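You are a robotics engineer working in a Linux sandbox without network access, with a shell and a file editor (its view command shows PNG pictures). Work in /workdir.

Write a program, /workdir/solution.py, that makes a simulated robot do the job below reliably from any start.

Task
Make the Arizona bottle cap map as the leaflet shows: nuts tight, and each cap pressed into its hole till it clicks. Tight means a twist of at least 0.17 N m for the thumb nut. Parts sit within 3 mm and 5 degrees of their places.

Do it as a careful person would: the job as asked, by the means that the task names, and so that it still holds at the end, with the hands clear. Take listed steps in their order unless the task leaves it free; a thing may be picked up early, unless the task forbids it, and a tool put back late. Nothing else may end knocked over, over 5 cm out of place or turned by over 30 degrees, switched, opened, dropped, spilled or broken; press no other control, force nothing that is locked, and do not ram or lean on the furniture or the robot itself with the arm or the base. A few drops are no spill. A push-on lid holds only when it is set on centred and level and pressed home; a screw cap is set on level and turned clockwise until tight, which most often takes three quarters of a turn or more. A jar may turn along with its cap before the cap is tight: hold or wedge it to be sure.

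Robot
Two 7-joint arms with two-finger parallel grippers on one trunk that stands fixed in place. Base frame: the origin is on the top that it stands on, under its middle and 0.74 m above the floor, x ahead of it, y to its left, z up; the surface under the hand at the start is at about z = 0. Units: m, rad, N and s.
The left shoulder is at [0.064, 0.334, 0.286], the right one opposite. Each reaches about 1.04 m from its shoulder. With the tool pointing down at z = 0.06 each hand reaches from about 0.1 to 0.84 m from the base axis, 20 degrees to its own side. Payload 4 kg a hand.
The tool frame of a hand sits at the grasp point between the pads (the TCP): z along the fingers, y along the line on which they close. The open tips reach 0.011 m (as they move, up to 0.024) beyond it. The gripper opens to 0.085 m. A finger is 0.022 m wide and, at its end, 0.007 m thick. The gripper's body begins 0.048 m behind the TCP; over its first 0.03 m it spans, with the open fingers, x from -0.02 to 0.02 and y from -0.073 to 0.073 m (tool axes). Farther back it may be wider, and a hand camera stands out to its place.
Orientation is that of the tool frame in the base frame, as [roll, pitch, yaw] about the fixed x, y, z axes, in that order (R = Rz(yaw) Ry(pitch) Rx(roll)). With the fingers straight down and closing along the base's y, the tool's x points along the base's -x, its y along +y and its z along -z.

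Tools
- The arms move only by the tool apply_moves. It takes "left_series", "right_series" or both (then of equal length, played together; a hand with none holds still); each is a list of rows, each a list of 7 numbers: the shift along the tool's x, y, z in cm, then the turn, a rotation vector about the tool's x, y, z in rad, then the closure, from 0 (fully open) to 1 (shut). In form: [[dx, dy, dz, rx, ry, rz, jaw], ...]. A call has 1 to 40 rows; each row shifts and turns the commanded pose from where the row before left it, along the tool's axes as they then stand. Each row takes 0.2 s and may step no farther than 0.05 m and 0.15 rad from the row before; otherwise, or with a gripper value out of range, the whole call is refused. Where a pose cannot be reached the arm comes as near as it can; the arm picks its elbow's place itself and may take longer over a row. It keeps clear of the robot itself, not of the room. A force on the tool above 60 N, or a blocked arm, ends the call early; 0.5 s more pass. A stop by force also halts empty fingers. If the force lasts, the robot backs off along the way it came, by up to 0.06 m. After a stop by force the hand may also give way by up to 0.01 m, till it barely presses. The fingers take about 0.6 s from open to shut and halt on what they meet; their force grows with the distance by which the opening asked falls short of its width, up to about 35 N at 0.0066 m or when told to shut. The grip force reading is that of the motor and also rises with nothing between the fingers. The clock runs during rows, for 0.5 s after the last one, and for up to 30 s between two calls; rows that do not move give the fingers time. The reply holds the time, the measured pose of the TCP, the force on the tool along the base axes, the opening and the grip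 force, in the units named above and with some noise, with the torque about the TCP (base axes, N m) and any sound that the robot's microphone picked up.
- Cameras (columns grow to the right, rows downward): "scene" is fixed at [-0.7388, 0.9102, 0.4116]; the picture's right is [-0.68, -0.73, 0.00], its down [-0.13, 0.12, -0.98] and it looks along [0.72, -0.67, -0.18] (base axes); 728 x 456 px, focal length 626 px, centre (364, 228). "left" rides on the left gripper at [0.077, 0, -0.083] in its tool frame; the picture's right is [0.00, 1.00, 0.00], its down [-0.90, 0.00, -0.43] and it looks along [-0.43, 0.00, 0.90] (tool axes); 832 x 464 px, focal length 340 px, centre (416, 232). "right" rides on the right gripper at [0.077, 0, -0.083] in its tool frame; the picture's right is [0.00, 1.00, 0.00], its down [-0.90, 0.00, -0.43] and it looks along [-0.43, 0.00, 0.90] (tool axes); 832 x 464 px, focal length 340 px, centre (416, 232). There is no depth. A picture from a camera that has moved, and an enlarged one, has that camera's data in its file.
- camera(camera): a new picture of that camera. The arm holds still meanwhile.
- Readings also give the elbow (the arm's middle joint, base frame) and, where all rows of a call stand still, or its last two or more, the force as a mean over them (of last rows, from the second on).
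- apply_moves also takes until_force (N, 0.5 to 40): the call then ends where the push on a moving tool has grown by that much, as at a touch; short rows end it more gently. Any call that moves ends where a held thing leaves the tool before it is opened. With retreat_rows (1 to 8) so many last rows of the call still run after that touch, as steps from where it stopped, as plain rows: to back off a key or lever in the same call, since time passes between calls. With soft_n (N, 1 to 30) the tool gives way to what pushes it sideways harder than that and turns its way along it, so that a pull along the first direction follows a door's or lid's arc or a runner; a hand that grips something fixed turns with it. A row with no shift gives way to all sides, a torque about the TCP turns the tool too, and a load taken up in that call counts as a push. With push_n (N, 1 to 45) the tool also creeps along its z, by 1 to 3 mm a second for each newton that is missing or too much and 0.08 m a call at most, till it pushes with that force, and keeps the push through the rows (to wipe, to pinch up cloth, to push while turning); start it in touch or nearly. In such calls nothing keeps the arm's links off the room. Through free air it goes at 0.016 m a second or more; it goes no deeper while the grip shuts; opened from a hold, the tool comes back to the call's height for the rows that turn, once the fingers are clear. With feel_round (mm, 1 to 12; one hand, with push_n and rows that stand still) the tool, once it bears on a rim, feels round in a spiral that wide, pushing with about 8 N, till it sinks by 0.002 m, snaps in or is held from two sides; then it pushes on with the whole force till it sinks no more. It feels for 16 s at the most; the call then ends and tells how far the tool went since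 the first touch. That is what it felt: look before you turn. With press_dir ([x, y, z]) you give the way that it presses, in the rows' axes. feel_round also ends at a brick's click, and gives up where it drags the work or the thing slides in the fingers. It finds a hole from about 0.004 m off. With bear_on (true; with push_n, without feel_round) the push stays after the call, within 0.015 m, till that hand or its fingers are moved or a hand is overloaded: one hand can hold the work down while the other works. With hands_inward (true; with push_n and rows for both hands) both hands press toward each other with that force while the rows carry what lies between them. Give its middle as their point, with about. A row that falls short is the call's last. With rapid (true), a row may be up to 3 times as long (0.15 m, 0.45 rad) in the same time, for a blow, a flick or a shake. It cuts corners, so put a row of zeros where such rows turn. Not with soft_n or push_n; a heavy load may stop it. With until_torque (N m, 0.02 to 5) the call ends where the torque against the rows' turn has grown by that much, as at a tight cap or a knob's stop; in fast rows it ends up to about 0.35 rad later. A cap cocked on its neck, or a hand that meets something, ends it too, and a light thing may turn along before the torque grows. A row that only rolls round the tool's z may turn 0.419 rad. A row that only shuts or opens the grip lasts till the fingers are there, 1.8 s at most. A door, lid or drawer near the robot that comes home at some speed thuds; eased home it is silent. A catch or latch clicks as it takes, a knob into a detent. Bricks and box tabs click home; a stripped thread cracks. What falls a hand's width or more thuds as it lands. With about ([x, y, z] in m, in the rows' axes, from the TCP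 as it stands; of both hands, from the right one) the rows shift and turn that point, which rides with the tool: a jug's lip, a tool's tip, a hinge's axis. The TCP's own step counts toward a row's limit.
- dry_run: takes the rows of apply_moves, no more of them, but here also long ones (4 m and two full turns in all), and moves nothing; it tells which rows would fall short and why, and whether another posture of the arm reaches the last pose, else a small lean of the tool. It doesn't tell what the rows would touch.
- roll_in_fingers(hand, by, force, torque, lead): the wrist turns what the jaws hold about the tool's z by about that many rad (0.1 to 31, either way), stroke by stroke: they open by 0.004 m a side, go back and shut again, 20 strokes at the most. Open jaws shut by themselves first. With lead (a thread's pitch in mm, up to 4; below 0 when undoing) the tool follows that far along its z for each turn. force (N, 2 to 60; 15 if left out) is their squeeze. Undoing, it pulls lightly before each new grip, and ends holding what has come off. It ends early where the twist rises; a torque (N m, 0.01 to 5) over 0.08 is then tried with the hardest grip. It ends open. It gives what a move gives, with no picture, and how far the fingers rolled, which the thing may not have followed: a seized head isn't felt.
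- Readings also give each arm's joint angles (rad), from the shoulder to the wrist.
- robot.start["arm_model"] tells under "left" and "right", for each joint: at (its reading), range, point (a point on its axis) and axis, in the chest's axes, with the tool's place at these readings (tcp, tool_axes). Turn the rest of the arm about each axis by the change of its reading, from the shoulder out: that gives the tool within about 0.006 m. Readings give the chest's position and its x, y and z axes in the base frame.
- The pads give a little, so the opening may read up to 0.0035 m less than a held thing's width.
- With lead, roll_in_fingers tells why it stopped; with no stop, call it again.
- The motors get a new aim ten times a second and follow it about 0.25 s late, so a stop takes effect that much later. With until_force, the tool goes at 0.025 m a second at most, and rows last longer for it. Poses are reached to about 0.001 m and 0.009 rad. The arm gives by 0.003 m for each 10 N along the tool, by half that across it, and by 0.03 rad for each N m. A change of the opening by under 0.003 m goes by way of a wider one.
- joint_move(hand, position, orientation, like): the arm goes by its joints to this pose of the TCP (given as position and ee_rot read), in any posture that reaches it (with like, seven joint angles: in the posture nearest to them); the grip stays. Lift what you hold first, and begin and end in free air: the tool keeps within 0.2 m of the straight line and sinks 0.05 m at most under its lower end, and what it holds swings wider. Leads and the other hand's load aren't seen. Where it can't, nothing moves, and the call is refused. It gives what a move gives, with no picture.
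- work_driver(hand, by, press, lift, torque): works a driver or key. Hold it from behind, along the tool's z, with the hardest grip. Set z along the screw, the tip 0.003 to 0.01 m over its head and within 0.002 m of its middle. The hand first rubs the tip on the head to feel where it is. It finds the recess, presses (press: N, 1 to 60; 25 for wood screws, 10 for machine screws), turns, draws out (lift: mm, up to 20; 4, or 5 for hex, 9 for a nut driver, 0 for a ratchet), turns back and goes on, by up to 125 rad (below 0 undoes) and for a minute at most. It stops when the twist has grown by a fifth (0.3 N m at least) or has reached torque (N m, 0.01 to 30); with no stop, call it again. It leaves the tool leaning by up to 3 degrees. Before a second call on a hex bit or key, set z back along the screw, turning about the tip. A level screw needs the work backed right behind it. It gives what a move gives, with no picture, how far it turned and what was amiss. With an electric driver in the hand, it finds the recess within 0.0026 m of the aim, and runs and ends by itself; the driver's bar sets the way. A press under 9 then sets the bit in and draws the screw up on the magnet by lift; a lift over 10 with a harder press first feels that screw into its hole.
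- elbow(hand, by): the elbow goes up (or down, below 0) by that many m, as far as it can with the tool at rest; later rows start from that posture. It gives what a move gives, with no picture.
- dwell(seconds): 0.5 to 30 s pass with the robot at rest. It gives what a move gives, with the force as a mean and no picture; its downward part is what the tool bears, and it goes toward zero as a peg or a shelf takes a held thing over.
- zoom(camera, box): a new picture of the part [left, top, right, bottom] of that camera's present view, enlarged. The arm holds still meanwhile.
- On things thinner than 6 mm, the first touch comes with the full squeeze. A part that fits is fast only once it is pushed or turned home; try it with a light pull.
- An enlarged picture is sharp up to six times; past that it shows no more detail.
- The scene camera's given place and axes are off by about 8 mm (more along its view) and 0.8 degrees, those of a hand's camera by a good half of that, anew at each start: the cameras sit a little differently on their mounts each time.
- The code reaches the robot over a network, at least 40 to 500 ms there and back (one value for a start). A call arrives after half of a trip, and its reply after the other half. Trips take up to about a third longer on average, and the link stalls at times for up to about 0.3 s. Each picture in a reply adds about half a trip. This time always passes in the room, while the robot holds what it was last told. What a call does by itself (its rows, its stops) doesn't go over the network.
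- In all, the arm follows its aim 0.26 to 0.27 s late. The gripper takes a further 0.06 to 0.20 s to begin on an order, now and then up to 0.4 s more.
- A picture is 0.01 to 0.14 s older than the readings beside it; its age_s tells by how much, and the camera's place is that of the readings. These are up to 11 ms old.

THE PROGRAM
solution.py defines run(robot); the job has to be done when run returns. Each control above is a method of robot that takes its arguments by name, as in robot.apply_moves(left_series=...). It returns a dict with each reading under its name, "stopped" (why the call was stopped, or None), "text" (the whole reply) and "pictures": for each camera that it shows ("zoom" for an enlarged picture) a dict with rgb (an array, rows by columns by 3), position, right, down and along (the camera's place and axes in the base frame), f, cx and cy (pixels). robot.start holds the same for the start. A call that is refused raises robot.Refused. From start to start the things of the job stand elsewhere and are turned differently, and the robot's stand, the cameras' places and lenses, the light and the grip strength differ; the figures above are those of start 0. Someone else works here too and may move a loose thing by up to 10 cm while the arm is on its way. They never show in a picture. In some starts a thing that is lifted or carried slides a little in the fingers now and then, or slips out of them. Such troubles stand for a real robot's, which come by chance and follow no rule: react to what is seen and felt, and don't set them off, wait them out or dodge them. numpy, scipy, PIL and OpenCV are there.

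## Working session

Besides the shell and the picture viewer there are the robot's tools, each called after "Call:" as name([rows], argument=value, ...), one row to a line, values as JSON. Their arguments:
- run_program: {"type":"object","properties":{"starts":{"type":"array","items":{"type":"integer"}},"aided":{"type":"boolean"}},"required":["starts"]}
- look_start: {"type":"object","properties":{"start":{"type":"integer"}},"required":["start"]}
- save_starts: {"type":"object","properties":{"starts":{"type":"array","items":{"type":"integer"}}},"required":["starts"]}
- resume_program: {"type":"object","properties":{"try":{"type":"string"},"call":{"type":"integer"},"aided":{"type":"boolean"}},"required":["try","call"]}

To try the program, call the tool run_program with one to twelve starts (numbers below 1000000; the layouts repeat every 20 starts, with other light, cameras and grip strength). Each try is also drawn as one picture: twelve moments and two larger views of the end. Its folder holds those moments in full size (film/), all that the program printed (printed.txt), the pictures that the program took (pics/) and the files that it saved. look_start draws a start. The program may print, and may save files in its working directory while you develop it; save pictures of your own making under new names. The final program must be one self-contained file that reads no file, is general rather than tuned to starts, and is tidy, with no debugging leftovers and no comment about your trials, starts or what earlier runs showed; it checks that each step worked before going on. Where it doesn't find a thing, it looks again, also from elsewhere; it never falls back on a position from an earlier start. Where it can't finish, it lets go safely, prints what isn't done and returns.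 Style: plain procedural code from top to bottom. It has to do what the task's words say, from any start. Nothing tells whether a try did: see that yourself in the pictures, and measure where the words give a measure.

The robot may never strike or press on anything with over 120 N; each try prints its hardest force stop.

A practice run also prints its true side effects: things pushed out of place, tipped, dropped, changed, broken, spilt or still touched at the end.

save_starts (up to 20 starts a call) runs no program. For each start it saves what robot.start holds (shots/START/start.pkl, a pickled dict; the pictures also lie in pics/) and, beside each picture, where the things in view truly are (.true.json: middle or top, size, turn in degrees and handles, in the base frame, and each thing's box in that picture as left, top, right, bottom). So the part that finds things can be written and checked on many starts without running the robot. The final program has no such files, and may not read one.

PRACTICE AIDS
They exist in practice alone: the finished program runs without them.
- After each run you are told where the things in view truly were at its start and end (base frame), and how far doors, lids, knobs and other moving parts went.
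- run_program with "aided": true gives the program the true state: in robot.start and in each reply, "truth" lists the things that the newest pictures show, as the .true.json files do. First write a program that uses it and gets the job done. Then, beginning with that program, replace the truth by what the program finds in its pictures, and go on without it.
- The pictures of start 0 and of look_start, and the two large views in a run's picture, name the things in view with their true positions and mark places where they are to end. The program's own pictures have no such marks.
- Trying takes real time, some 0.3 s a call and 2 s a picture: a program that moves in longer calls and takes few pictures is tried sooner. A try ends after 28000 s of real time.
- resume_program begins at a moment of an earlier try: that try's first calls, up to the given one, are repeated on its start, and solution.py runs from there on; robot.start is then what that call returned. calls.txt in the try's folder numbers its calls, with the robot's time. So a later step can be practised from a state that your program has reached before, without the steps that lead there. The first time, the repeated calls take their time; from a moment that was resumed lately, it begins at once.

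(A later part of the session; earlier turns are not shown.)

```bash
cd /workdir && cat src/l_hold.py
```

```text
# ---------------------------------------------------------------- taking and holding parts

def go_above(plan):
    make_room(plan["hand"])
    if not world["held"]:
        set_jaws(plan["hand"], plan["opening"])
    travel(plan["hand"], plan["above"])


def hold(hand, name, centre, turn, balls):
    """Note where a thing sits in the hand; balls (x, y, z, radius) cover it in its own frame."""
    tcp, tool = pose_of(hand)
    centre, turn = (centre - tcp) @ tool, tool.T @ turn
    world["held"] = {"hand": hand, "name": name, "centre": centre, "turn": turn,
                     "balls": [(*(centre + turn @ ball[:3]), ball[3]) for ball in np.array(balls, float)]}


def let_go(hand, opening, height=HOVER):
    """Open the fingers and draw them upward, square to the line on which they close."""
    world["held"] = None
    set_jaws(hand, opening)
    tcp, tool = pose_of(hand)
    slide(hand, tcp + height * unit(UP - tool[2, 1] * tool[:, 1]), step=0.02)


def forget(part):
    world["loose"] = [other for other in world["loose"] if other is not part]


def look_again(hand, part):
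    """See a part anew from above it. Gives it as it is now where that is as it was, else None."""
    forget(part)
    seen = identify([snap(hand, part["centre"], 0.085)], part["centre"], 0.006, [part["name"]], part)
    if seen and is_same(seen, part):
        world["loose"].append(seen)
        return seen
    return None


def pick(part, plan):
    """Go down around a part, grip it and lift it. Tells whether the hand has it."""
    hand, tcp, tool, grip = plan["hand"], plan["tcp"], plan["tool"], plan["grip"]
    settle(hand, tcp + 0.022 * UP, tool)
    if slide(hand, tcp, tool, step=0.003, until_force=4)["stopped"] and pose_of(hand)[0][2] > tcp[2] + 0.002:
        lift(hand, HOVER - 0.01)
        return False
    settle(hand, tcp, tool)
    set_jaws(hand, grip["squeeze"])
    raised = 0.005 * (grip["way"] == "skirt")
    if raised:
        lift(hand, raised, step=0.00025)
    if is_empty(hand) or not grip["widths"][0] < reading(hand, "gripper_width") < grip["widths"][1]:
        let_go(hand, plan["opening"])
        return False
    forget(part)
    at, tool = pose_of(hand)
    across, centre = tool[:, 1], part["centre"] + 0.6 * raised * UP
    pinched = across * (part["axis"] @ across)
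    hold(hand, part["name"], centre + across * ((at - centre) @ across),
         with_axis(unit(pinched if grip["way"] == "face" else part["axis"] - pinched)), [(0, 0, 0, SIZE[part["kind"]][0] + 0.002)])
    try:
        lift(hand, 0.012, step=0.003)
    except Trouble:
        world["lost at"].pop()
        world["loose"].append(part)
        let_go(hand, plan["opening"], HOVER - 0.012)
        return False
    lift(hand, HOVER - 0.012)
    return True


def refit_held():
    """See how the part sits between the fingers, since it may have slid."""
    held = world["held"]
    tcp, tool = pose_of(held["hand"])
    view = in_tool_frame(snap(held["hand"], tcp + tool @ held["centre"], 0.055))
    outline, slack = part_outline(kind_of(held["name"])), np.array([0.001, 0.0004, 0.001, 0.02, 0.06, 1e-4])
    fits = []
    for sunk, tipped in ((0, 0), (0.004, 0), (0, 0.4), (0, -0.4), (0.004, 0.4), (0.004, -0.4)):
        centre, turn, score = fit_outline([view], outline, held["centre"] - sunk * UP @ tool,
                                          Rotation.from_rotvec([0, tipped, 0]).as_matrix() @ held["turn"], slack, (0.003, 0.0015, 0.0008))
        fits.append((score - 0.04 * bool(sunk or tipped), centre, turn))
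    score, centre, turn = max(fits, key=lambda fit: fit[0])
    if score > 0.25:
        held.update(centre=centre, turn=turn)


def go_above_any(plans):
    """Go above the first of some plans to which there is a free way, and give that plan."""
    for plan in plans:
        with suppress(NoWay):
            go_above(plan)
            return plan
    raise Trouble("there is no free place within reach")


def set_down(seat):
    """Set the held part down so that it can be taken anew."""
    refit_held()
    plan = go_above_any(plans_to_set_down(seat))
    hand, tcp, tool = plan["hand"], plan["tcp"], plan["tool"]
    settle(hand, tcp + 0.014 * UP, tool)
    if plan["wipe"].any():
        slide(hand, tcp, tool, step=0.002, until_force=3)
        settle(hand, tcp, tool)
        world["held"] = None
        slide(hand, tcp + plan["wipe"], tool, step=0.0015, until_force=8)
        tcp = pose_of(hand)[0] - 0.0025 * UP
    slide(hand, tcp - 0.0015 * UP, tool, step=0.0015, until_force=3)
    if plan["tilt"] < 0.3:
        world["loose"].append(plan["part"])
    else:
        world["lost at"].append(plan["part"]["centre"])
    let_go(hand, plan["opening"])
    if plan["wipe"].any():
        locate_tray()


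def hand_above(point, but=None):
    """Bring a hand straight above a point, unless one is there, and tell which."""
    for hand in HANDS:
        tcp, tool = pose_of(hand)
        if np.linalg.norm((tcp - point)[:2]) < 0.02 and 0.04 < tcp[2] - point[2] < 0.09 and tool[2, 2] < -0.995:
            return hand
    plan = plan_above(point, 0.0, 0.035, but=but)
    go_above(plan)
    return plan["hand"]


def touch(hand, point, force):
    """Press the shut finger tips down on a point, and tell the height at which they meet that force."""
    tool, tcp = tool_axes(side_of(pose_of(hand)[1])), point + tip_reach(0) * UP
    set_jaws(hand, 0.0)
    settle(hand, tcp + 0.008 * UP, tool)
    slide(hand, tcp - (0.003 + 0.0004 * force) * UP, tool, step=0.001, until_force=force)
    return pose_of(hand)[0][2] - tip_reach(0)


def drag(part, aside, way):
    """Draw a part along under the finger tips, which bear on its top so far aside of its middle."""
    top = part["centre"] + aside + half_height(part["kind"], -part["axis"]) * UP
    hand = hand_above(top, part)
    touch(hand, top - 0.002 * UP, 2)
    play(hand, np.zeros((5, 6)), push_n=DRAG_PUSH)
    slide(hand, pose_of(hand)[0] + way, step=0.001, push_n=DRAG_PUSH)
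    lift(hand, 0.04)


def draw_clear(part):
    """Draw a part that cannot be gripped toward where there is the most room; out of a hole, by its high side."""
    ways = heading(SIDES)
    places = part["centre"] + 0.025 * ways
    room = from_kit(places[:, None] + 0.02 * ways + 0.002 * UP, part).min(1) + 0.1 * np.minimum(from_room(places), 0.1)
    room -= 0.015 * (support(places) < support(part["centre"]))
    high = unit(-part["axis"] * [1, 1, 0] * np.sign(part["axis"][2]))
    if from_holes(part["centre"]) < 0.012:
        room += ways @ high
    way = ways[(room + world["random"].uniform(0, 0.002, len(ways))).argmax()]
    forget(part)
    world["lost at"].append(part["centre"] + 0.02 * way)
    drag(part, 0.005 * (way if is_level(part) else high), 0.025 * way)


def fetch(name, seat):
    """Get a part into a hand that can put it on its seat, setting it down on the way where one grip cannot do both."""
    misses, unseen = [], None
    for tries in range(20):
        if world["reply"]["clock"] > world["step began"] + STEP_TIME:
            raise Hopeless(f"the {name} part cannot be got into place")
        find_missing(name)
        plan = best_grip(name, seat, misses, 0.15 * tries)
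        thought = plan["part"]
        if np.isinf(plan["cost"]) or len(misses) == 4:
            misses = []
            draw_clear(thought)
            continue
        try:
            go_above(plan)
        except NoWay:
            misses.append(plan["grip"]["way"])
            continue
        part = look_again(plan["hand"], thought)
        if part is None and unseen and is_same(thought, unseen):
            part = thought
            world["loose"].append(part)
        if part is None:
            unseen = thought
            world["lost at"].append(thought["centre"])
        elif not pick(part, dict(plan, tcp=plan["tcp"] + part["centre"] - thought["centre"])):
            misses.append(plan["grip"]["way"])
        elif plan["direct"]:
            return plan["hand"]
        else:
            misses = []
            set_down(seat)
    raise Trouble(f"no {name} part could be picked up")


def poise(seat, height, most_change):
    """Hold the part upright at a height above its seat, and give the tool pose that puts it on the seat."""
    held = world["held"]
    hand, (_, tool) = held["hand"], pose_of(held["hand"])
    settle(hand, seat + height * UP - tool @ held["centre"], tool)
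    refit_held()
    if abs(held_lean() - lean_of(tool)) > most_change:
        raise Trouble(f"the {held['name']} part sits aslant in the fingers")
    tool = tool_axes(side_of(tool), held_lean())
    return seat - tool @ held["centre"], tool


def lower_on_stud(seat, most_change, most_short):
    """Lower the held part over a stud to within most_short of its seat, trying a little to each side where it stops sooner."""
    hand, name = world["held"]["hand"], world["held"]["name"]
    entry = STUD_TOP + SIZE[name][1] / 2 + 0.0025 - seat[2]
    tcp, tool = poise(seat, entry + 0.0055, most_change)
    for shift in (0 * UP, 0 * UP, *0.0011 * heading(SIDES[::6]), *0.0022 * heading(SIDES[3::6])):
        settle(hand, tcp + shift + entry * UP, tool)
        slide(hand, tcp + shift - 0.003 * UP, tool, step=0.001, until_force=4)
        if pose_of(hand)[0][2] - tcp[2] < most_short:
            return
        lift(hand, tcp[2] + entry - pose_of(hand)[0][2])
    raise Trouble(f"the {name} does not go onto its stud")


def lower_to_hole(seat):
    """Bring the held cap as low over its hole as the fingers allow."""
    hand = world["held"]["hand"]
    tcp, tool = poise(seat, 0.018, 0.3)
    tcp[2] += max(0.003, MAP_TOP + 0.0008 + lowest_of_hand(tool[None])[0] - seat[2])
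    slide(hand, tcp, tool, step=0.002, until_force=2)
    if pose_of(hand)[0][2] > tcp[2] + 0.002:
        raise Trouble("something lies in the cap's way")
    settle(hand, tcp, tool)
```

```bash
cd /workdir && cat src/m_steps.py
```

```text
# ---------------------------------------------------------------- the steps of the leaflet

def mark_fitted(name, place):
    world["fitted"].append((name, place))
    world.update({"clicked": False, "lost at": []})
    set_map(world["map"])


def find_stud(hand, place):
    """Shift the map by where a close picture shows one of its studs, unless the held part hides it."""
    top, (tcp, tool) = placed(world["map"], STUDS[place], STUD_TOP), pose_of(hand)
    if from_segment(tcp + tool @ world["held"]["centre"], present_view(hand)["at"], top) < 0.016:
        return
    centre, _, score = fit_outline([snap(hand, top - 0.005 * UP, 0.04)], lambda eye: bare_stud(eye, place), top, np.eye(3),
                                   np.array([0.003, 0.003, 1e-6, 1e-6, 1e-6, 1e-6]), (0.003, 0.0015, 0.0008, 0.0005))
    if score < 0.2:
        raise Trouble("a stud is not where it was")
    set_map(world["map"] + [*(centre - top)[:2], 0])


def follow_map(hand):
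    """Correct the map's pose by the cutout's holes in the hand's picture."""
    pose, score = fit_board([snap(hand)], cutout_outline, world["map"], MAP_TOP)
    if score < 0.2:
        raise Trouble("the map is not where it was")
    set_map(pose)


def seen_on_seat(view, name, place):
    """The part as a close picture shows it about upright at its seat, or None. A nut may be high on its stud, a cap beside its hole."""
    seated = {"name": name, "kind": kind_of(name), "centre": seat_of(name, place), "axis": UP}
    if seated["kind"] == "cap":
        part = make_out(view, seated["centre"], DRAW_REACH, [name], dict(seated, centre=seated["centre"] + 0.001 * UP))
        return part if part and part["axis"][2] > 0.88 else None
    fits = [fit_part([view], dict(seated, centre=seated["centre"] + height * UP)) for height in ((0, 0.0035, 0.007) if name == "nut" else (0,))]
    part = max(fits, key=lambda fit: fit["score"])
    return part if part["score"] > 0.23 and np.linalg.norm((part["centre"] - seated["centre"])[:2]) < 0.005 else None


def fell_on_seat(name, place):
    """A part that has gone astray, where it lies at its very seat, or None."""
    return seen_on_seat(close_up(seat_of(name, place), 0.09), name, place) if name in missing() else None


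def fit_spacer(name, place):
    if not fell_on_seat(name, place):
        hand = fetch(name, seat_of(name, place))
        go_above(plan_put(seat_of(name, place)))
        find_stud(hand, place)
        lower_on_stud(seat_of(name, place), 0.2, 0.003)
        let_go(hand, 0.028, 0.05)
        if not seen_on_seat(snap(hand, seat_of(name, place)), name, place):
            world["lost at"].append(seat_of(name, place))
            raise Trouble("the spacer is not on its stud")
    mark_fitted(name, place)


def plan_cutout():
    """A hand, and two holes for its fingers, that serve both where the cutout lies and on the map."""
    centre, turn = world["cutout"]
    clear = max(STUD_TOP, world["blocks"]["cutout"][2] + 0.003)
    plans = []
    for first, second in [pair[::order] for pair in HOLE_PAIRS for order in (1, -1)]:
        line = HOLES[second] - HOLES[first]
        apart, tool = np.linalg.norm(line), tool_axes(np.arctan2(line[1], line[0]) + np.pi / 2)
        opening = apart - 0.0094
        tcp = np.append(HOLES[first] + line / 2, tip_reach(opening))
        at = centre + turn @ tcp
        at[2] = max(at[2], support(at) + tcp[2]) + 0.004 + 0.04 * np.hypot(*turn[2, :2])
        extra = 25 * np.linalg.norm(tcp[:2] - CUTOUT_BALANCE) + 0.3 * (apart < 0.05) + world["random"].uniform(0, 0.2)
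        for hand in HANDS:
            take = cheapest(hand, at[None], (turn @ tool)[None], opening, opening)
            put = cheapest(hand, placed(world["map"], tcp[None, :2], clear + tcp[2]),
                           (about_z(world["map"][2]) @ tool)[None], apart, apart)
            plans.append(dict(take, cost=take["cost"] + put["cost"] + extra, grip=(tcp, tool), put=put))
    best = min(plans, key=lambda plan: plan["cost"])
    if np.isinf(best["cost"]):
        raise Trouble("no hand can carry the cutout to the plaque")
    return best


def take_cutout(plan):
    """Put the fingers through two holes, pinch the wood between them and lift the cutout."""
    hand, opening = plan["hand"], plan["opening"]
    go_above(plan)
    centre, turn, score = fit_cutout(snap(hand), *world["cutout"], (0.004, 0.002, 0.001))
    if score < 0.3:
        raise Trouble("the cutout is not where it was")
    tcp, tool = centre + turn @ plan["grip"][0], turn @ plan["grip"][1]
    settle(hand, tcp - 0.007 * tool[:, 2], tool)
    slide(hand, tcp + 0.0062 * tool[:, 2], tool, step=0.001, until_force=3)
    if (pose_of(hand)[0] - tcp) @ tool[:, 2] < 0.004:
        raise Trouble("the fingers do not go into the cutout's holes")
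    set_jaws(hand, opening - 0.004)
    slide(hand, tcp + 0.011 * tool[:, 2], tool, step=0.001, until_force=3)
    set_jaws(hand, 0.0)
    if abs(reading(hand, "gripper_width") - (opening - 0.0075)) > 0.005:
        let_go(hand, opening)
        raise Trouble("the fingers do not hold the cutout")
    hold(hand, "cutout", centre, turn, [(x, y, 0, 0.016) for x in np.linspace(-0.085, 0.085, 7) for y in np.linspace(-0.104, 0.104, 8)])
    slide(hand, np.array([*tcp[:2], max(centre[2] + 0.045, 0.095) + plan["grip"][0][2]]), about_z(flat_pose(centre, turn)[2]) @ plan["grip"][1], step=0.008)
    del world["blocks"]["cutout"]


def lower_cutout(pose, top, height):
    """Lower the held cutout level to a pose, and tell how far above it stopped."""
    held = world["held"]
    hand = held["hand"]
    for look in (True, False):
        tool = about_z(pose[2]) @ held["turn"].T
        tcp = np.append(pose[:2], top) - tool @ held["centre"]
        settle(hand, tcp + height * UP, tool)
        if look:
            centre, turn, score = fit_cutout(in_tool_frame(snap(hand)), held["centre"], held["turn"], (0.004, 0.002, 0.001))
            held.update({"centre": centre, "turn": turn} if score > 0.3 else {})
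    slide(hand, tcp - 0.004 * UP, tool, step=0.001, until_force=6)
    return pose_of(hand)[0][2] - tcp[2]


def fit_cutout_on_studs(name, place):
    locate_cutout()
    locate_map()
    plan = plan_cutout()
    hand = plan["hand"]
    try:
        take_cutout(plan)
        travel(hand, plan["put"]["above"])
        if lower_cutout(world["map"], MAP_TOP, 0.025) > 0.003:
            lift(hand, HOVER - 0.015)
            travel(hand, plan["above"])
            pose = world["blocks"]["rest"][0]
            lower_cutout(pose, CUTOUT_TOP_ON_REST, 0.025)
            let_go(hand, plan["opening"] - 0.001)
            set_cutout(np.append(pose[:2], CUTOUT_TOP_ON_REST), about_z(pose[2]))
            raise Trouble("the cutout does not go onto the studs")
    finally:
        if world["lost at"] and "cutout" not in world["blocks"]:
            set_cutout(np.append(world["lost at"].pop()[:2], STUD_TOP), world["cutout"][1])
    let_go(hand, plan["opening"] - 0.001, 0.09)
    centre, turn, score = fit_cutout(snap(hand), np.append(world["map"][:2], MAP_TOP), about_z(world["map"][2]), (0.004, 0.002, 0.001))
    set_cutout(centre, turn)
    if score < 0.3 or abs(centre[2] - MAP_TOP) > 0.003 or turn[2, 2] < 0.999:
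        raise Trouble("the cutout does not lie flat on the spacers")
    mark_fitted(name, place)


def roll(hand, angle, step, sink, **options):
    """Roll the tool clockwise about its z, sinking as it does."""
    count = int(abs(angle) / step) + 1
    return play(hand, [[0, 0, sink / count, 0, 0, angle / count]] * count, **options)


def twist(hand, opening, angle, step, torque):
    """One stroke on the nut between the fingers: grip, roll, let go and roll back. Tells whether it met that torque."""
    _, start = pose_of(hand)
    set_jaws(hand, opening)
    if reading(hand, "gripper_width") < NUT_WIDTH - 0.0018:
        raise Trouble("the nut is not between the fingers")
    stopped = roll(hand, angle, step, angle * THREAD_PITCH / (2 * np.pi), until_torque=torque)["stopped"]
    set_jaws(hand, NUT_WIDTH + 0.009)
    tcp, tool = pose_of(hand)
    rolled = angle / 2 + wrap(Rotation.from_matrix(start.T @ tool).as_rotvec()[2] - angle / 2)
    roll(hand, -rolled, 0.41, tcp[2] - NUT_GRIP_HEIGHT)
    return "torque" in (stopped or "")


def screw_down(hand, stroke):
    """Run the nut down its stud with a moderate grip, then tighten it slowly with the hardest, to well past what is asked."""
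    set_jaws(hand, 0.0)
    moderate = NUT_WIDTH - 0.0066 * min(1, RUNNING_SQUEEZE / max(reading(hand, "grasp_force"), 1))
    for count in range(int(75 / stroke)):
        seated = twist(hand, moderate, stroke, 0.3, 0.11) or count * stroke > 45
        if seated and twist(hand, 0.0, 0.8, 0.025, TIGHT):
            if not twist(hand, 0.0, 0.8, 0.025, TIGHT + 0.1):
                twist(hand, 0.0, 0.8, 0.025, TIGHT + 0.1)
            return
    raise Trouble("the nut does not get tight")


def fit_nut(name, place):
    on_stud = fell_on_seat(name, place)
    hands = HANDS if on_stud else [fetch(name, seat_of(name, place))]
    plan = plan_above(seat_of(name, place) - 0.002 * UP, 2 * SIZE[name][0], SEAT_HOVER[name], hands)
    hand, (above, stroke) = plan["hand"], plan_roll(plan)
    go_above(dict(plan, above=above))
    follow_map(hand)
    if on_stud:
        tcp, tool = np.append(seat_of(name, place)[:2], NUT_GRIP_HEIGHT), tool_axes(side_of(pose_of(hand)[1]))
        settle(hand, tcp + 0.025 * UP, tool)
        slide(hand, tcp, tool, step=0.003, until_force=4)
    else:
        find_stud(hand, place)
        lower_on_stud(seat_of(name, place), 0.1, 0.0078)
    world["held"] = None
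    world["lost at"].append(seat_of(name, place))
    screw_down(hand, stroke)
    let_go(hand, 0.036, 0.05)
    follow_map(hand)
    top = seat_of(name, place) + SIZE[name][1] / 2 * UP
    if abs(touch(hand, top, 3) - top[2]) > 0.0015:
        raise Trouble("the nut is not screwed down")
    lift(hand, 0.05)
    mark_fitted(name, place)


def look_at_cap(name, place):
    """The cap that lies at a hole, and the way from the middle of its rim to that of the hole."""
    looked_from = [joints_of(hand) for hand in HANDS]
    hand = hand_above(seat_of(name, place) + SIZE["cap"][1] / 2 * UP)
    if world["asked opening"][hand] < CAP_RELEASE:
        set_jaws(hand, CAP_RELEASE)
    if np.abs(joints_of(hand) - looked_from[HANDS.index(hand)]).max() > 0.05:
        follow_map(hand)
    cap = seen_on_seat(snap(hand, seat_of(name, place), 0.09), name, place)
    if not cap:
        raise Trouble("the cap does not lie at its hole")
    return cap, (seat_of(name, place) - cap["centre"] + SIZE["cap"][1] / 2 * cap["axis"]) * [1, 1, 0]


def press_home(name, place):
    """Press a cap into its hole till it clicks. One that lies off or aslant is first drawn there by its rear, which holds it level."""
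    top = seat_of(name, place) + SIZE["cap"][1] / 2 * UP
    for tries in range(5):
        cap, way = look_at_cap(name, place)
        if cap["axis"][2] < 0.99 or np.linalg.norm(way) > (0.0012 if tries else 0.0022):
            drag(cap, -0.007 * unit(way), way)
            cap, way = look_at_cap(name, place)
        if cap["axis"][2] > 0.99 and np.linalg.norm(way) < 0.0028:
            hand = hand_above(top)
            height = touch(hand, top, 30 if tries and not world["clicked"] else 18)
            lift(hand, 0.04)
            if world["clicked"] or tries and -0.0025 < height - top[2] < -0.0004:
                return
    world["loose"].append(cap)
    raise Trouble("the cap does not go home in its hole")


def fit_cap(name, place):
    if not fell_on_seat(name, place):
        hand = fetch(name, seat_of(name, place))
        go_above(plan_put(seat_of(name, place)))
        follow_map(hand)
        lower_to_hole(seat_of(name, place))
        world["clicked"] = False
        let_go(hand, CAP_RELEASE, 0.035)
    world["lost at"].append(seat_of(name, place))
    press_home(name, place)
    mark_fitted(name, place)
```

```bash
cd /workdir && cat src/i_boards.py; sed -n 1,84p src/d_cam.py
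```

```text
# ---------------------------------------------------------------- the tray, the plaque and the cutout

def joined(outlines):
    return tuple(np.vstack(pieces) for pieces in zip(*outlines))


def raised(outline, z):
    """Points and tangents in space of a flat outline."""
    points, normals = outline
    return np.column_stack([points, np.full(len(points), z)]), np.column_stack([turned(normals, np.pi / 2), np.zeros(len(points))])


def about_z(yaw):
    return Rotation.from_rotvec(yaw * UP).as_matrix()


def flat_pose(centre, turn):
    return np.array([*centre[:2], np.arctan2(turn[1, 0], turn[0, 0])])


def bare_stud(eye, place):
    """The outline of what shows of a stud, with its top as the origin."""
    covered = MAP_TOP if CUTOUT in world["fitted"] else PLAQUE_TOP + SIZE["spacer"][1] * (("spacer", place) in world["fitted"])
    return round_outline(eye, ((3, 1000 * (covered - STUD_TOP)), (3, -0.9), (2.1, 0)), 32)


def studs_outline(eye):
    tops = np.column_stack([STUDS, np.zeros(3)])
    outlines = [bare_stud(eye - top, place) for place, top in enumerate(tops)]
    return joined([(points + top, tangents) for (points, tangents), top in zip(outlines, tops)])


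def tray_outline(_):
    return raised(polygon(TRAY_CORNERS, 0.005), 0)


def plaque_outline(_):
    return raised(polygon(PLAQUE_CORNERS - MAP_ON_PLAQUE, 0.005), 0)


def cutout_outline(_):
    rims = [raised(circle(hole, radius, 24), z) for place, hole in enumerate(HOLES)
            for radius, z in HOLE_RIMS if (HOLE_COLOURS[place], place) not in world["fitted"] or z == 0]
    return joined([raised(polygon(OUTLINE, 0.005), 0), *rims])


def fit_board(views, outline, pose, z, reaches=(0.006, 0.003, 0.0015, 0.0008)):
    """The pose (x, y, yaw) of a level board whose top is at z, and the score of the fit."""
    centre, turn, score = fit_outline(views, outline, np.append(pose[:2], z), about_z(pose[2]),
                                      np.array([0.01, 0.01, 1e-6, 1e-6, 1e-6, 0.1]), reaches)
    return flat_pose(centre, turn), score


def seat_of(name, place):
    """Where the centre of a fitted part belongs."""
    kind = kind_of(name)
    return placed(world["map"], (HOLES if kind == "cap" else STUDS)[place], SEAT_HEIGHT[kind])


def set_map(pose):
    """Put the plaque, with all that is fitted to it, at a pose."""
    world["map"] = pose
    world["blocks"]["plaque"] = (np.append(placed(pose, -MAP_ON_PLAQUE), pose[2]), PLAQUE_CORNERS, PLAQUE_TOP)
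    world["posts"]["map"] = [(stud, 0.003, STUD_TOP) for stud in placed(pose, STUDS)]
    for name, place in world["fitted"]:
        if name == "cutout":
            world["blocks"]["cutout"] = (pose, OUTLINE, MAP_TOP)
        else:
            seat, (radius, height) = seat_of(name, place), SIZE[kind_of(name)]
            world["posts"]["map"].append((seat, radius, seat[2] + height / 2))


def set_cutout(centre, turn):
    """Put the loose cutout, which may lie aslant, at a pose."""
    world["cutout"] = (centre, turn)
    world["blocks"]["cutout"] = (flat_pose(centre, turn), OUTLINE, centre[2] + (OUTLINE @ turn[2, :2]).max())


def search_cutout(views, z):
    outline = joined([polygon(OUTLINE, 0.003), *(circle(hole, HOLE_RIMS[1][0], 16) for hole in HOLES)])
    return search_outline(views, outline, z - 0.002, *AREA, np.radians(np.arange(-180, 180, 2)))


def search_map(views):
    """The rough pose of the map: by the cutout once that is on, else by the plaque and its lettering."""
    if CUTOUT in world["fitted"]:
        return search_cutout(views, MAP_TOP)[0]
    pose, _ = search_outline(views, polygon(PLAQUE_CORNERS, 0.003), PLAQUE_TOP, *AREA, np.radians(np.arange(-180, 0, 1.5)))
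    letters = level_grid(*LETTERING, 0.002, 0)[..., :2]
    contrasts = []
    for sign in (1, -1):
        points = placed(pose, sign * letters, PLAQUE_TOP)
        seen = [np.log(sample(view, points) + 15)[..., 1].std() for view in views if in_sight(view, points).all()]
        contrasts.append(np.median(seen) if seen else 0.15)
    pose[2] += np.pi * np.argmax(contrasts)
    return np.append(placed(pose, MAP_ON_PLAQUE), pose[2])


def measure_map():
    """Fit the map's pose from close by, best by studs that lie bare, and tell whether the fit is sound."""
    pose = world["map"]
    view = snap(look_at(np.append(pose[:2], PLAQUE_TOP), 0.27))
    if CUTOUT in world["fitted"]:
        pose, score = fit_board([view], cutout_outline, pose, MAP_TOP)
    else:
        pose, score = fit_board([view], plaque_outline, pose, PLAQUE_TOP)
        studs = placed(pose, STUDS, STUD_TOP - 0.01)
        if from_block(studs, *world["blocks"]["cutout"]).min() > 0.02:
            views = [close_up(stud, 0.05) for stud in studs]
            pose, score = fit_board(views, studs_outline, pose, STUD_TOP, (0.003, 0.0015, 0.0008, 0.0005))
    if score > 0.25:
        set_map(pose)
    return score > 0.25


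def locate_map():
    if not measure_map():
        set_map(search_map(overview()))
        if not measure_map():
            raise Trouble("the plaque cannot be made out")


def locate_tray():
    """Measure the tray anew, since it slides easily, and move its pegs and what lies on it along."""
    before = world["blocks"]["tray"][0]
    view = snap(look_at(np.append(before[:2], TRAY_TOP), 0.3))
    rough, _ = search_outline([view], polygon(TRAY_CORNERS, 0.003), TRAY_TOP, before[:2] - 0.3, before[:2] + 0.3,
                              before[2] + np.radians(np.arange(-30, 31, 1.5)))
    pose, score = max((fit_board([view], tray_outline, guess, TRAY_TOP) for guess in (before, rough)), key=lambda fit: fit[1])
    if score > 0.3 and np.abs(placed(pose, TRAY_CORNERS) - placed(before, TRAY_CORNERS)).max() > 0.003:
        def along(point):
            return placed(pose, turned(point[:2] - before[:2], -before[2]), point[2])
        for part in world["loose"]:
            if from_block(part["centre"] * [1, 1, 0], *world["blocks"]["tray"]) < 0:
                part["centre"] = along(part["centre"])
        for name in ("pegs", "pins"):
            world["posts"][name] = [(along(at), radius, top) for at, radius, top in world["posts"][name]]
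        world["blocks"]["tray"] = (pose, TRAY_CORNERS, TRAY_TOP)


def fit_cutout(view, centre, turn, reaches=(0.008, 0.004, 0.002, 0.001)):
    return fit_outline([view], cutout_outline, centre, turn, np.array([0.01, 0.01, 0.01, 0.1, 0.1, 0.1]), reaches)


def locate_cutout():
    """Find the loose cutout where it was last seen, or else anywhere."""
    for _ in range(3):
        centre, turn = world["cutout"]
        view = snap(look_at(centre, 0.3))
        fits = [fit_cutout(view, centre, turn)]
        if fits[0][2] < 0.35:
            for z in (0.008, 0.025, 0.04, 0.055):
                pose, _ = search_cutout([view], z)
                fits.append(fit_cutout(view, np.append(pose[:2], z), about_z(pose[2]), (0.012, 0.008, 0.004, 0.002, 0.001)))
        centre, turn, score = max(fits, key=lambda fit: fit[2])
        if score > 0.35:
            return set_cutout(centre, turn)
        views = overview()
        pose, _, z = max(((*search_cutout(views, z), z) for z in (0.008, 0.025, 0.044)), key=lambda found: found[1])
        set_cutout(np.append(pose[:2], z), about_z(pose[2]))
    raise Hopeless("the cutout is nowhere to be seen")


# ---------------------------------------------------------------- cameras

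def mounted(picture, mount):
    """The camera of a picture, corrected by how it truly sits on its mount."""
    given = Rotation.from_matrix(np.array([picture["right"], picture["down"], picture["along"]]).T).as_matrix()
    return {"at": np.array(picture["position"]) + given @ mount[:3],
            "axes": given @ Rotation.from_rotvec(mount[3:]).as_matrix(),
            "f": picture["f"], "centre": np.array([picture["cx"], picture["cy"]])}


def tool_of(picture):
    """The pose of the tool when its camera took a picture."""
    tool = np.array([picture["right"], picture["down"], picture["along"]]).T @ LENS_AXES
    return np.array(picture["position"]) - tool @ LENS, tool


def as_view(hand, picture, opening):
    view = mounted(picture, world["mount"][hand])
    view.update(hand=hand, picture=picture, opening=opening, rgb=picture["rgb"].astype(np.float32))
    return view


def project(view, points):
    local = (np.asarray(points) - view["at"]) @ view["axes"]
    return local[..., :2] / np.maximum(local[..., 2:], 1e-3) * view["f"] + view["centre"]


def on_level(view, pixels, z):
    """Where the rays through pixels meet the level plane at z."""
    flat = (np.asarray(pixels, float) - view["centre"]) / view["f"]
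    rays = np.concatenate([flat, np.ones_like(flat[..., :1])], -1) @ view["axes"].T
    return view["at"] + rays * (z - view["at"][2]) / rays[..., 2:]


def present_view(hand):
    """The hand's camera as it stands now, without taking a picture."""
    tcp, tool = pose_of(hand)
    right, down, along = LENS_AXES @ tool.T
    picture = dict(world["robot"].start["pictures"][hand], position=tcp + tool @ LENS, right=right, down=down, along=along)
    return as_view(hand, picture, reading(hand, "gripper_width"))


def in_tool_frame(view):
    tcp, tool = pose_of(view["hand"])
    return dict(view, at=(view["at"] - tcp) @ tool, axes=tool.T @ view["axes"], free=unblocked(view))


def snap(hand, target=None, width=0.06):
    """A picture of the hand's camera; with a target, enlarged to show that width around it."""
    if target is None:
        picture = world["robot"].camera(camera=hand)["pictures"][hand]
    else:
        view = present_view(hand)
        size = np.array(view["rgb"].shape[1::-1], float)
        half = size / 2 * np.clip(width * view["f"] / ((target - view["at"]) @ view["axes"][:, 2]) / size[1], 0.17, 1)
        middle = np.clip(project(view, target), half, size - half)
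        box = [*(middle - half).tolist(), *(middle + half).tolist()]
        picture = world["robot"].zoom(camera=hand, box=box)["pictures"]["zoom"]
    return as_view(hand, picture, reading(hand, "gripper_width"))


def look_from(hand, lens, sides, leans=(LENS_TILT,)):
    """Take the camera to a place, with the first side and lean that the arm can take there."""
    side, lean = (v.ravel() for v in np.meshgrid(sides, leans))
    tools = tool_axes(side, lean)
    joints, awkward = postures(hand, np.asarray(lens) - tools @ LENS, tools, 0.0)
    fits = np.isfinite(awkward) & (clearance(hand, joints, reading(hand, "gripper_width"), REST[other_hand(hand)]) > 0.011)
    if not fits.any():
        raise Trouble(f"the {hand} camera cannot get to {np.round(lens, 2)}")
    travel(hand, joints[fits.argmax()])


def hidden(lens, points):
    """Whether the room or the robot's stand lies between a lens and points."""
    blocked = False
    for t in np.linspace(0, 0.85, 12) ** 1.5:
        way = points + t * (lens - points)
        gaps = [from_room(way)] + [from_post(way, base, 0.05, 0.36) for base in world["bases"].values()]
        blocked = blocked | (np.minimum.reduce(gaps) < 0.004)
    return blocked


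def plan_look(hand, target, distance, sides=SIDES, leans=(0.0, 0.22, LENS_TILT, 0.8)):
    """The cheapest posture in which the camera faces a target, and its cost."""
```

```bash
cd /workdir && cat src/h_parts.py
```

```text
# ---------------------------------------------------------------- loose parts

def support(points):
    """The height of what lies under points."""
    height = np.zeros(np.shape(points)[:-1])
    for pose, corners, top in world["blocks"].values():
        inside = from_outline(turned(points[..., :2] - pose[:2], -pose[2]), corners) < 0
        height = np.where(inside, np.maximum(height, top), height)
    for at, radius, top in world["posts"]["pegs"]:
        height = np.where(np.linalg.norm(points[..., :2] - at[:2], axis=-1) < radius, top, height)
    return height


def is_taken(points, margin):
    """Whether points lie at a part that is already known."""
    known = [part["centre"] for part in world["loose"]] + [at for at, _, _ in world["posts"]["map"]]
    return np.any([np.linalg.norm(points[..., :2] - at[:2], axis=-1) < margin for at in known], axis=0)


def odd_spots(views, low, high, cell=0.002):
    """A grid over the surfaces, and how much the colour at each point stands out from its surroundings."""
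    grid = level_grid(low, high, cell, 0)
    grid[..., 2] = cv2.GaussianBlur(support(grid), (0, 0), 3) + 0.009
    total, count = 0, 0
    for view in views:
        logs = np.log(sample(view, grid) + 15)
        tones = np.dstack([logs[..., 1] - logs[..., 0], 0.6 * (logs[..., 1] - logs[..., 2]), 0.25 * logs[..., 1] - 1.1])
        usual = cv2.medianBlur(np.clip(128 + 160 * tones, 0, 255).astype(np.uint8), 25)
        odd = np.minimum(np.linalg.norm(tones - (usual - 127.5) / 160, axis=-1), 0.25)
        seen = cv2.resize(np.float32(~hidden(view["at"], grid[::4, ::4])), odd.shape[::-1]) * sample(view, grid, unblocked(view))
        seen = cv2.erode(seen, np.ones((7, 7)))
        total = total + seen * cv2.GaussianBlur(cv2.morphologyEx(cv2.GaussianBlur(odd, (0, 0), 1), cv2.MORPH_OPEN, np.ones((5, 5))), (0, 0), 2)
        count = count + seen
    return grid, total / np.maximum(count, 1)


def half_height(kind, axis):
    """How far a part reaches below its centre."""
    radius, z = np.array(PROFILES[kind]).T / 1000
    return (radius * np.hypot(*axis[:2]) - z * axis[2]).max()


def resting_axes(kind):
    """The level axes of a part, and others all round. Only of a cap does the outline tell which end is which."""
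    count = np.arange(240) + 0.5
    z = 1 - count / 120
    axes = np.sqrt(1 - z ** 2)[:, None] * heading(2.4 * count) + np.outer(z, UP)
    return np.vstack([UP, -UP, axes] if kind == "cap" else [UP, heading(SIDES[:12]), axes[z > 0.2]])


def is_level(part):
    return abs(part["axis"][2]) == 1


def from_holes(point):
    """How far a point is to the side of the nearest of the cutout's holes."""
    return np.linalg.norm(placed(world["blocks"]["cutout"][0], HOLES) - point[..., None, :2], axis=-1).min(-1)


def resting_heights(point, kind, axis):
    """The heights at which the centre of a part near a point may be: on what lies there, or in a hole of the cutout."""
    heights = list(np.unique(support(point + 0.01 * np.vstack([heading(SIDES), 0 * UP]))) + half_height(kind, axis))
    if from_holes(point) < 0.012:
        top = world["blocks"]["cutout"][2]
        heights.append(top + 0.001 if kind == "cap" else top - MAP_TOP + PLAQUE_TOP + half_height(kind, axis))
    return heights


def outline_scores(view, field, kind, axis, near):
    """For each pixel of a shrunken picture, how well the outline of a part that is centred there lies on edges."""
    scale = field.shape[1] / view["rgb"].shape[1]
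    turn = with_axis(axis)
    points, tangents = part_outline(kind)((view["at"] - near) @ turn)
    points, origin = near + points @ turn.T, project(view, near)
    along = unit(project(view, points + 0.0005 * unit(tangents) @ turn.T) - project(view, points))
    return match(field, (project(view, points) - origin)[:, ::-1] * scale, along * [1, -1])


def best_guesses(axes, scores, pixels, count):
    """So many unlike axes with the best scores, each with the pixel of that score."""
    guesses = []
    for i in np.argsort(-scores.max(1, initial=-1)):
        if len(pixels) and len(guesses) < count and all(axis @ axes[i] < 0.9 for axis, _ in guesses):
            guesses.append((axes[i], pixels[scores[i].argmax()]))
    return guesses


def weakest_side(view, outline, centre, turn):
    """How well the worst third of an outline lies on edges. A board's corner, say, serves only half of a part's outline."""
    points, tangents = outline((view["at"] - centre) @ turn)
    points, tangents = centre + points @ turn.T, tangents @ turn.T
    _, ways, clears, step = edges_near(view, points, tangents, 0.0008)
    seen, pixels = in_sight(view, points), project(view, points)
    merits, thirds = seen * clears * np.exp(-(ways / step / 2) ** 2), unit(pixels - pixels.mean(0)) @ heading(SIDES)[:, :2].T > 0.5
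    return ((merits @ thirds + 2 * merits.mean()) / (1.0 * seen @ thirds + 2)).min()


def closedness(view, part):
    """How well a part's silhouette lies on edges where it does so least. The straight edges of boards leave its ends open."""
    turn = with_axis(part["axis"])
    points, tangents = part_outline(part["kind"])((view["at"] - part["centre"]) @ turn)
    points, tangents = part["centre"] + points @ turn.T, tangents @ turn.T
    spread = project(view, points) - project(view, part["centre"])
    hull = spread[cv2.convexHull(spread.astype(np.float32), returnPoints=False)[:, 0]]
    outer = from_outline(spread, hull) > -0.0005 * view["f"] / np.linalg.norm(view["at"] - part["centre"])
    normals, ways, clears, step = edges_near(view, points[outer], tangents[outer], 0.003)
    merits, normals = clears * np.exp(-(ways / step / 2) ** 2) * in_sight(view, points[outer]), unit(normals @ view["axes"][:, :2])
    sectors = normals * np.sign((normals * spread[outer]).sum(1, keepdims=True)) @ heading(SIDES)[:, :2].T > 0.75
    return ((merits @ sectors + 0.3 * merits.mean()) / (sectors.sum(0) + 1)).min()


def fit_part(views, part, give=0.0003, reaches=(0.003, 0.0015, 0.0008)):
    """Fit a part to pictures and rate the fit. Its height has some give, though one picture alone does not change it."""
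    outline, slack = part_outline(part["kind"]), np.array([0.01, 0.01, give, *[1e-4 if is_level(part) else 0.1] * 3])
    centre, turn, score = fit_outline(views, outline, part["centre"], with_axis(part["axis"]), slack, reaches)
    score = (score + np.mean([weakest_side(view, outline, centre, turn) for view in views])) / 2
    if len(views) == 1:
        centre = on_level(views[0], project(views[0], centre), part["centre"][2])
    if abs(turn[2, 2]) > 0.995:
        return dict(part, centre=centre, axis=np.sign(turn[2, 2]) * UP, score=score)
    return dict(part, centre=centre, axis=turn[:, 2], score=score - 0.08)


def grounded(view, part, most=np.inf):
    """The part moved along the line of sight onto the nearest thing that may bear it, where that is at most so far."""
    heights = resting_heights(part["centre"], part["kind"], part["axis"])
    height = min(heights, key=lambda height: abs(height - part["centre"][2]))
    return dict(part, centre=on_level(view, project(view, part["centre"]), height)) if abs(height - part["centre"][2]) < most else part


def readings_of(view, kind, near, spread):
    """The likeliest ways in which a kind of part lies within spread of a point, going by one picture."""
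    scale = min(1, (near - view["at"]) @ view["axes"][:, 2] / view["f"] / 0.0006)
    image, free = (cv2.resize(v, None, fx=scale, fy=scale, interpolation=cv2.INTER_AREA) for v in (view["rgb"], unblocked(view)))
    field = edge_field(image, 1.0, 0.03) * cv2.erode(free, np.ones((3, 3)))
    pixels = (np.dstack(np.mgrid[:field.shape[0], :field.shape[1]][::-1]) + 0.5) / scale
    places = on_level(view, pixels, near[2])
    allowed = (np.linalg.norm(places - near, axis=-1) < spread) & ~is_taken(places, 0.01)
    axes, pixels = resting_axes(kind), pixels[allowed]
    scores = np.array([outline_scores(view, field, kind, axis, near)[allowed] for axis in axes])
    level = np.abs(axes[:, 2]) == 1
    fits = []
    for axis, pixel in best_guesses(axes[level], scores[level], pixels, 2) + best_guesses(axes[~level], scores[~level], pixels, 8):
        for height in resting_heights(on_level(view, pixel, near[2]), kind, axis):
            fit = fit_part([view], {"kind": kind, "centre": on_level(view, pixel, height), "axis": axis}, reaches=(0.003, 0.0015))
            fits.append(fit_part([view], grounded(view, fit), reaches=(0.0015, 0.0008)))
    return fits


def kind_of(name):
    return name if name in SIZE else "cap"


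def tone_of(view, part):
    """How yellow and how red a part looks, going by its more colourful half, since glare washes colours out."""
    radius, height = SIZE[part["kind"]]
    radii = np.sqrt(np.linspace(0.05, 0.85 if part["kind"] == "cap" else 0.65, 10)) * radius
    disc = radii[:, None, None] * (heading(SIDES) @ view["axes"].T)
    disc -= (1 - height / radius / 2) * (disc @ part["axis"])[..., None] * part["axis"]
    colours = sample(view, part["centre"] + disc).reshape(-1, 3)
    dull = colours.min(1) < 200
    logs = np.log((colours[dull] if dull.mean() > 0.12 else colours) * world["gains"][view["hand"]] + 15)
    tones = np.column_stack([logs[:, 1] - logs[:, 2], logs[:, 0] - logs[:, 1]])
    return np.median(tones[np.argsort(np.linalg.norm(tones, axis=1))[len(tones) // 2:]], axis=0)


def tone_miss(tone, name):
    """How far a tone is from those that a part of that name can have."""
    usual = np.array(TONES[name])
    return from_segment(tone, 0.35 * usual, 2 * usual) / (1 + np.linalg.norm(usual) / 2)


def names_by_tone(view, part):
    """The names that suit a part's tone. A spacer, like a cap's inside, mirrors what is around it, and only must not be gaudy."""
    tone, facing = tone_of(view, part), unit(view["at"] - part["centre"]) @ part["axis"]
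    misses = {name: tone_miss(tone, name) for name in TONES if kind_of(name) == part["kind"]}
    if np.linalg.norm(tone) < 0.62 and (not misses or part["kind"] == "cap" and facing < -0.1):
        return list(misses) or ["spacer"]
    if part["kind"] == "cap" and facing < -0.6:
        return []
    return [name for name, miss in misses.items() if miss == min(misses.values()) < 0.25]


def is_empty_hole(view, part):
    """Whether what looks like a nut or a cap is only a hole of the cutout: it lies at one, is drab and shows no printed ring."""
    if part["kind"] == "spacer" or from_holes(part["centre"]) > 0.016 or np.linalg.norm(tone_of(view, part)) > 0.56:
        return False
    if part["kind"] == "nut" or unit(view["at"] - part["centre"]) @ part["axis"] < 0.4:
        return True
    ring = joined([raised(circle(0, radius, 32), SIZE["cap"][1] / 2) for radius in RING_EDGES])
    return fit_outline([view], lambda _: ring, part["centre"], with_axis(part["axis"]), np.full(6, 5e-4), (0.001,))[2] < 0.45


def thread_down(views, nut, former):
    """The axis of a nut, pointing away from its threaded end. Where no end shows, as it was thought to be before."""
    view = max(views, key=lambda view: abs(unit(view["at"] - nut["centre"]) @ nut["axis"]))
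    toward = unit(view["at"] - nut["centre"])
    shown = nut["axis"] * np.sign(nut["axis"] @ toward)
    if shown @ toward < 0.3:
        return shown if shown @ former > 0 else -shown
    _, _, score = fit_outline([view], lambda _: raised(circle(0, 0.0032, 32), 0), nut["centre"] + SIZE["nut"][1] / 2 * shown,
                              with_axis(shown), np.array([5e-4, 5e-4, 5e-4, 1e-4, 1e-4, 1e-4]), (0.0012,))
    return -shown if score > 0.35 else shown


def is_same(part, other):
    """Whether two sightings of a part agree on where and how it lies."""
    aligned = part["axis"] @ other["axis"]
    return np.linalg.norm(part["centre"] - other["centre"]) < 0.004 and (abs(aligned) if part["kind"] == "spacer" else aligned) > 0.97


def is_plausible(views, part, former):
    """Whether a fit is good enough. A tilted part shows fewer sharp edges, but its silhouette must be closed.

    Print that looks like a part is told by its height, which is too low for anything that lies there."""
    centre = part["centre"]
    if from_holes(centre) > 0.012 and centre[2] < min(resting_heights(centre, part["kind"], part["axis"])) - 0.0045:
        return False
    if is_level(part) or part["score"] < 0.2:
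        return part["score"] > 0.25
    least = 0.06 if former and is_same(part, former) else 0.1 if len(views) == 1 else 0.125
    return np.mean([closedness(view, part) for view in views]) > least


def identify(views, near, spread, names, former=None):
    """The part, of those named, that pictures show within spread of a point, or None. former is its last sighting."""
    kinds = sorted({kind_of(name) for name in names})
    fits = [fit for kind in kinds for view in views for fit in readings_of(view, kind, near, spread)]
    if len(views) > 1:
        fits = [fit_part(views, fit, 0.006, (0.005, 0.003, 0.0015, 0.0008)) for fit in fits if fit["score"] > 0.12]
        fits = [grounded(views[-1], fit, 0.002 * is_level(fit)) for fit in fits]
    if former:
        fits.append(fit_part(views, former))
        fits[-1]["score"] += 0.04
    for part in sorted(fits, key=lambda fit: SURE_SCORE[fit["kind"]] - fit["score"]):
        if not is_plausible(views, part, former) or is_taken(part["centre"], 0.008) or is_empty_hole(views[-1], part):
            continue
        if part["kind"] == "nut":
            part["axis"] = thread_down(views, part, former["axis"] if former else UP)
        suited = [name for name in names if former and is_same(part, former) or any(name in names_by_tone(view, part) for view in views)]
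        if suited:
            return dict(part, name=suited[0])
    return None
```

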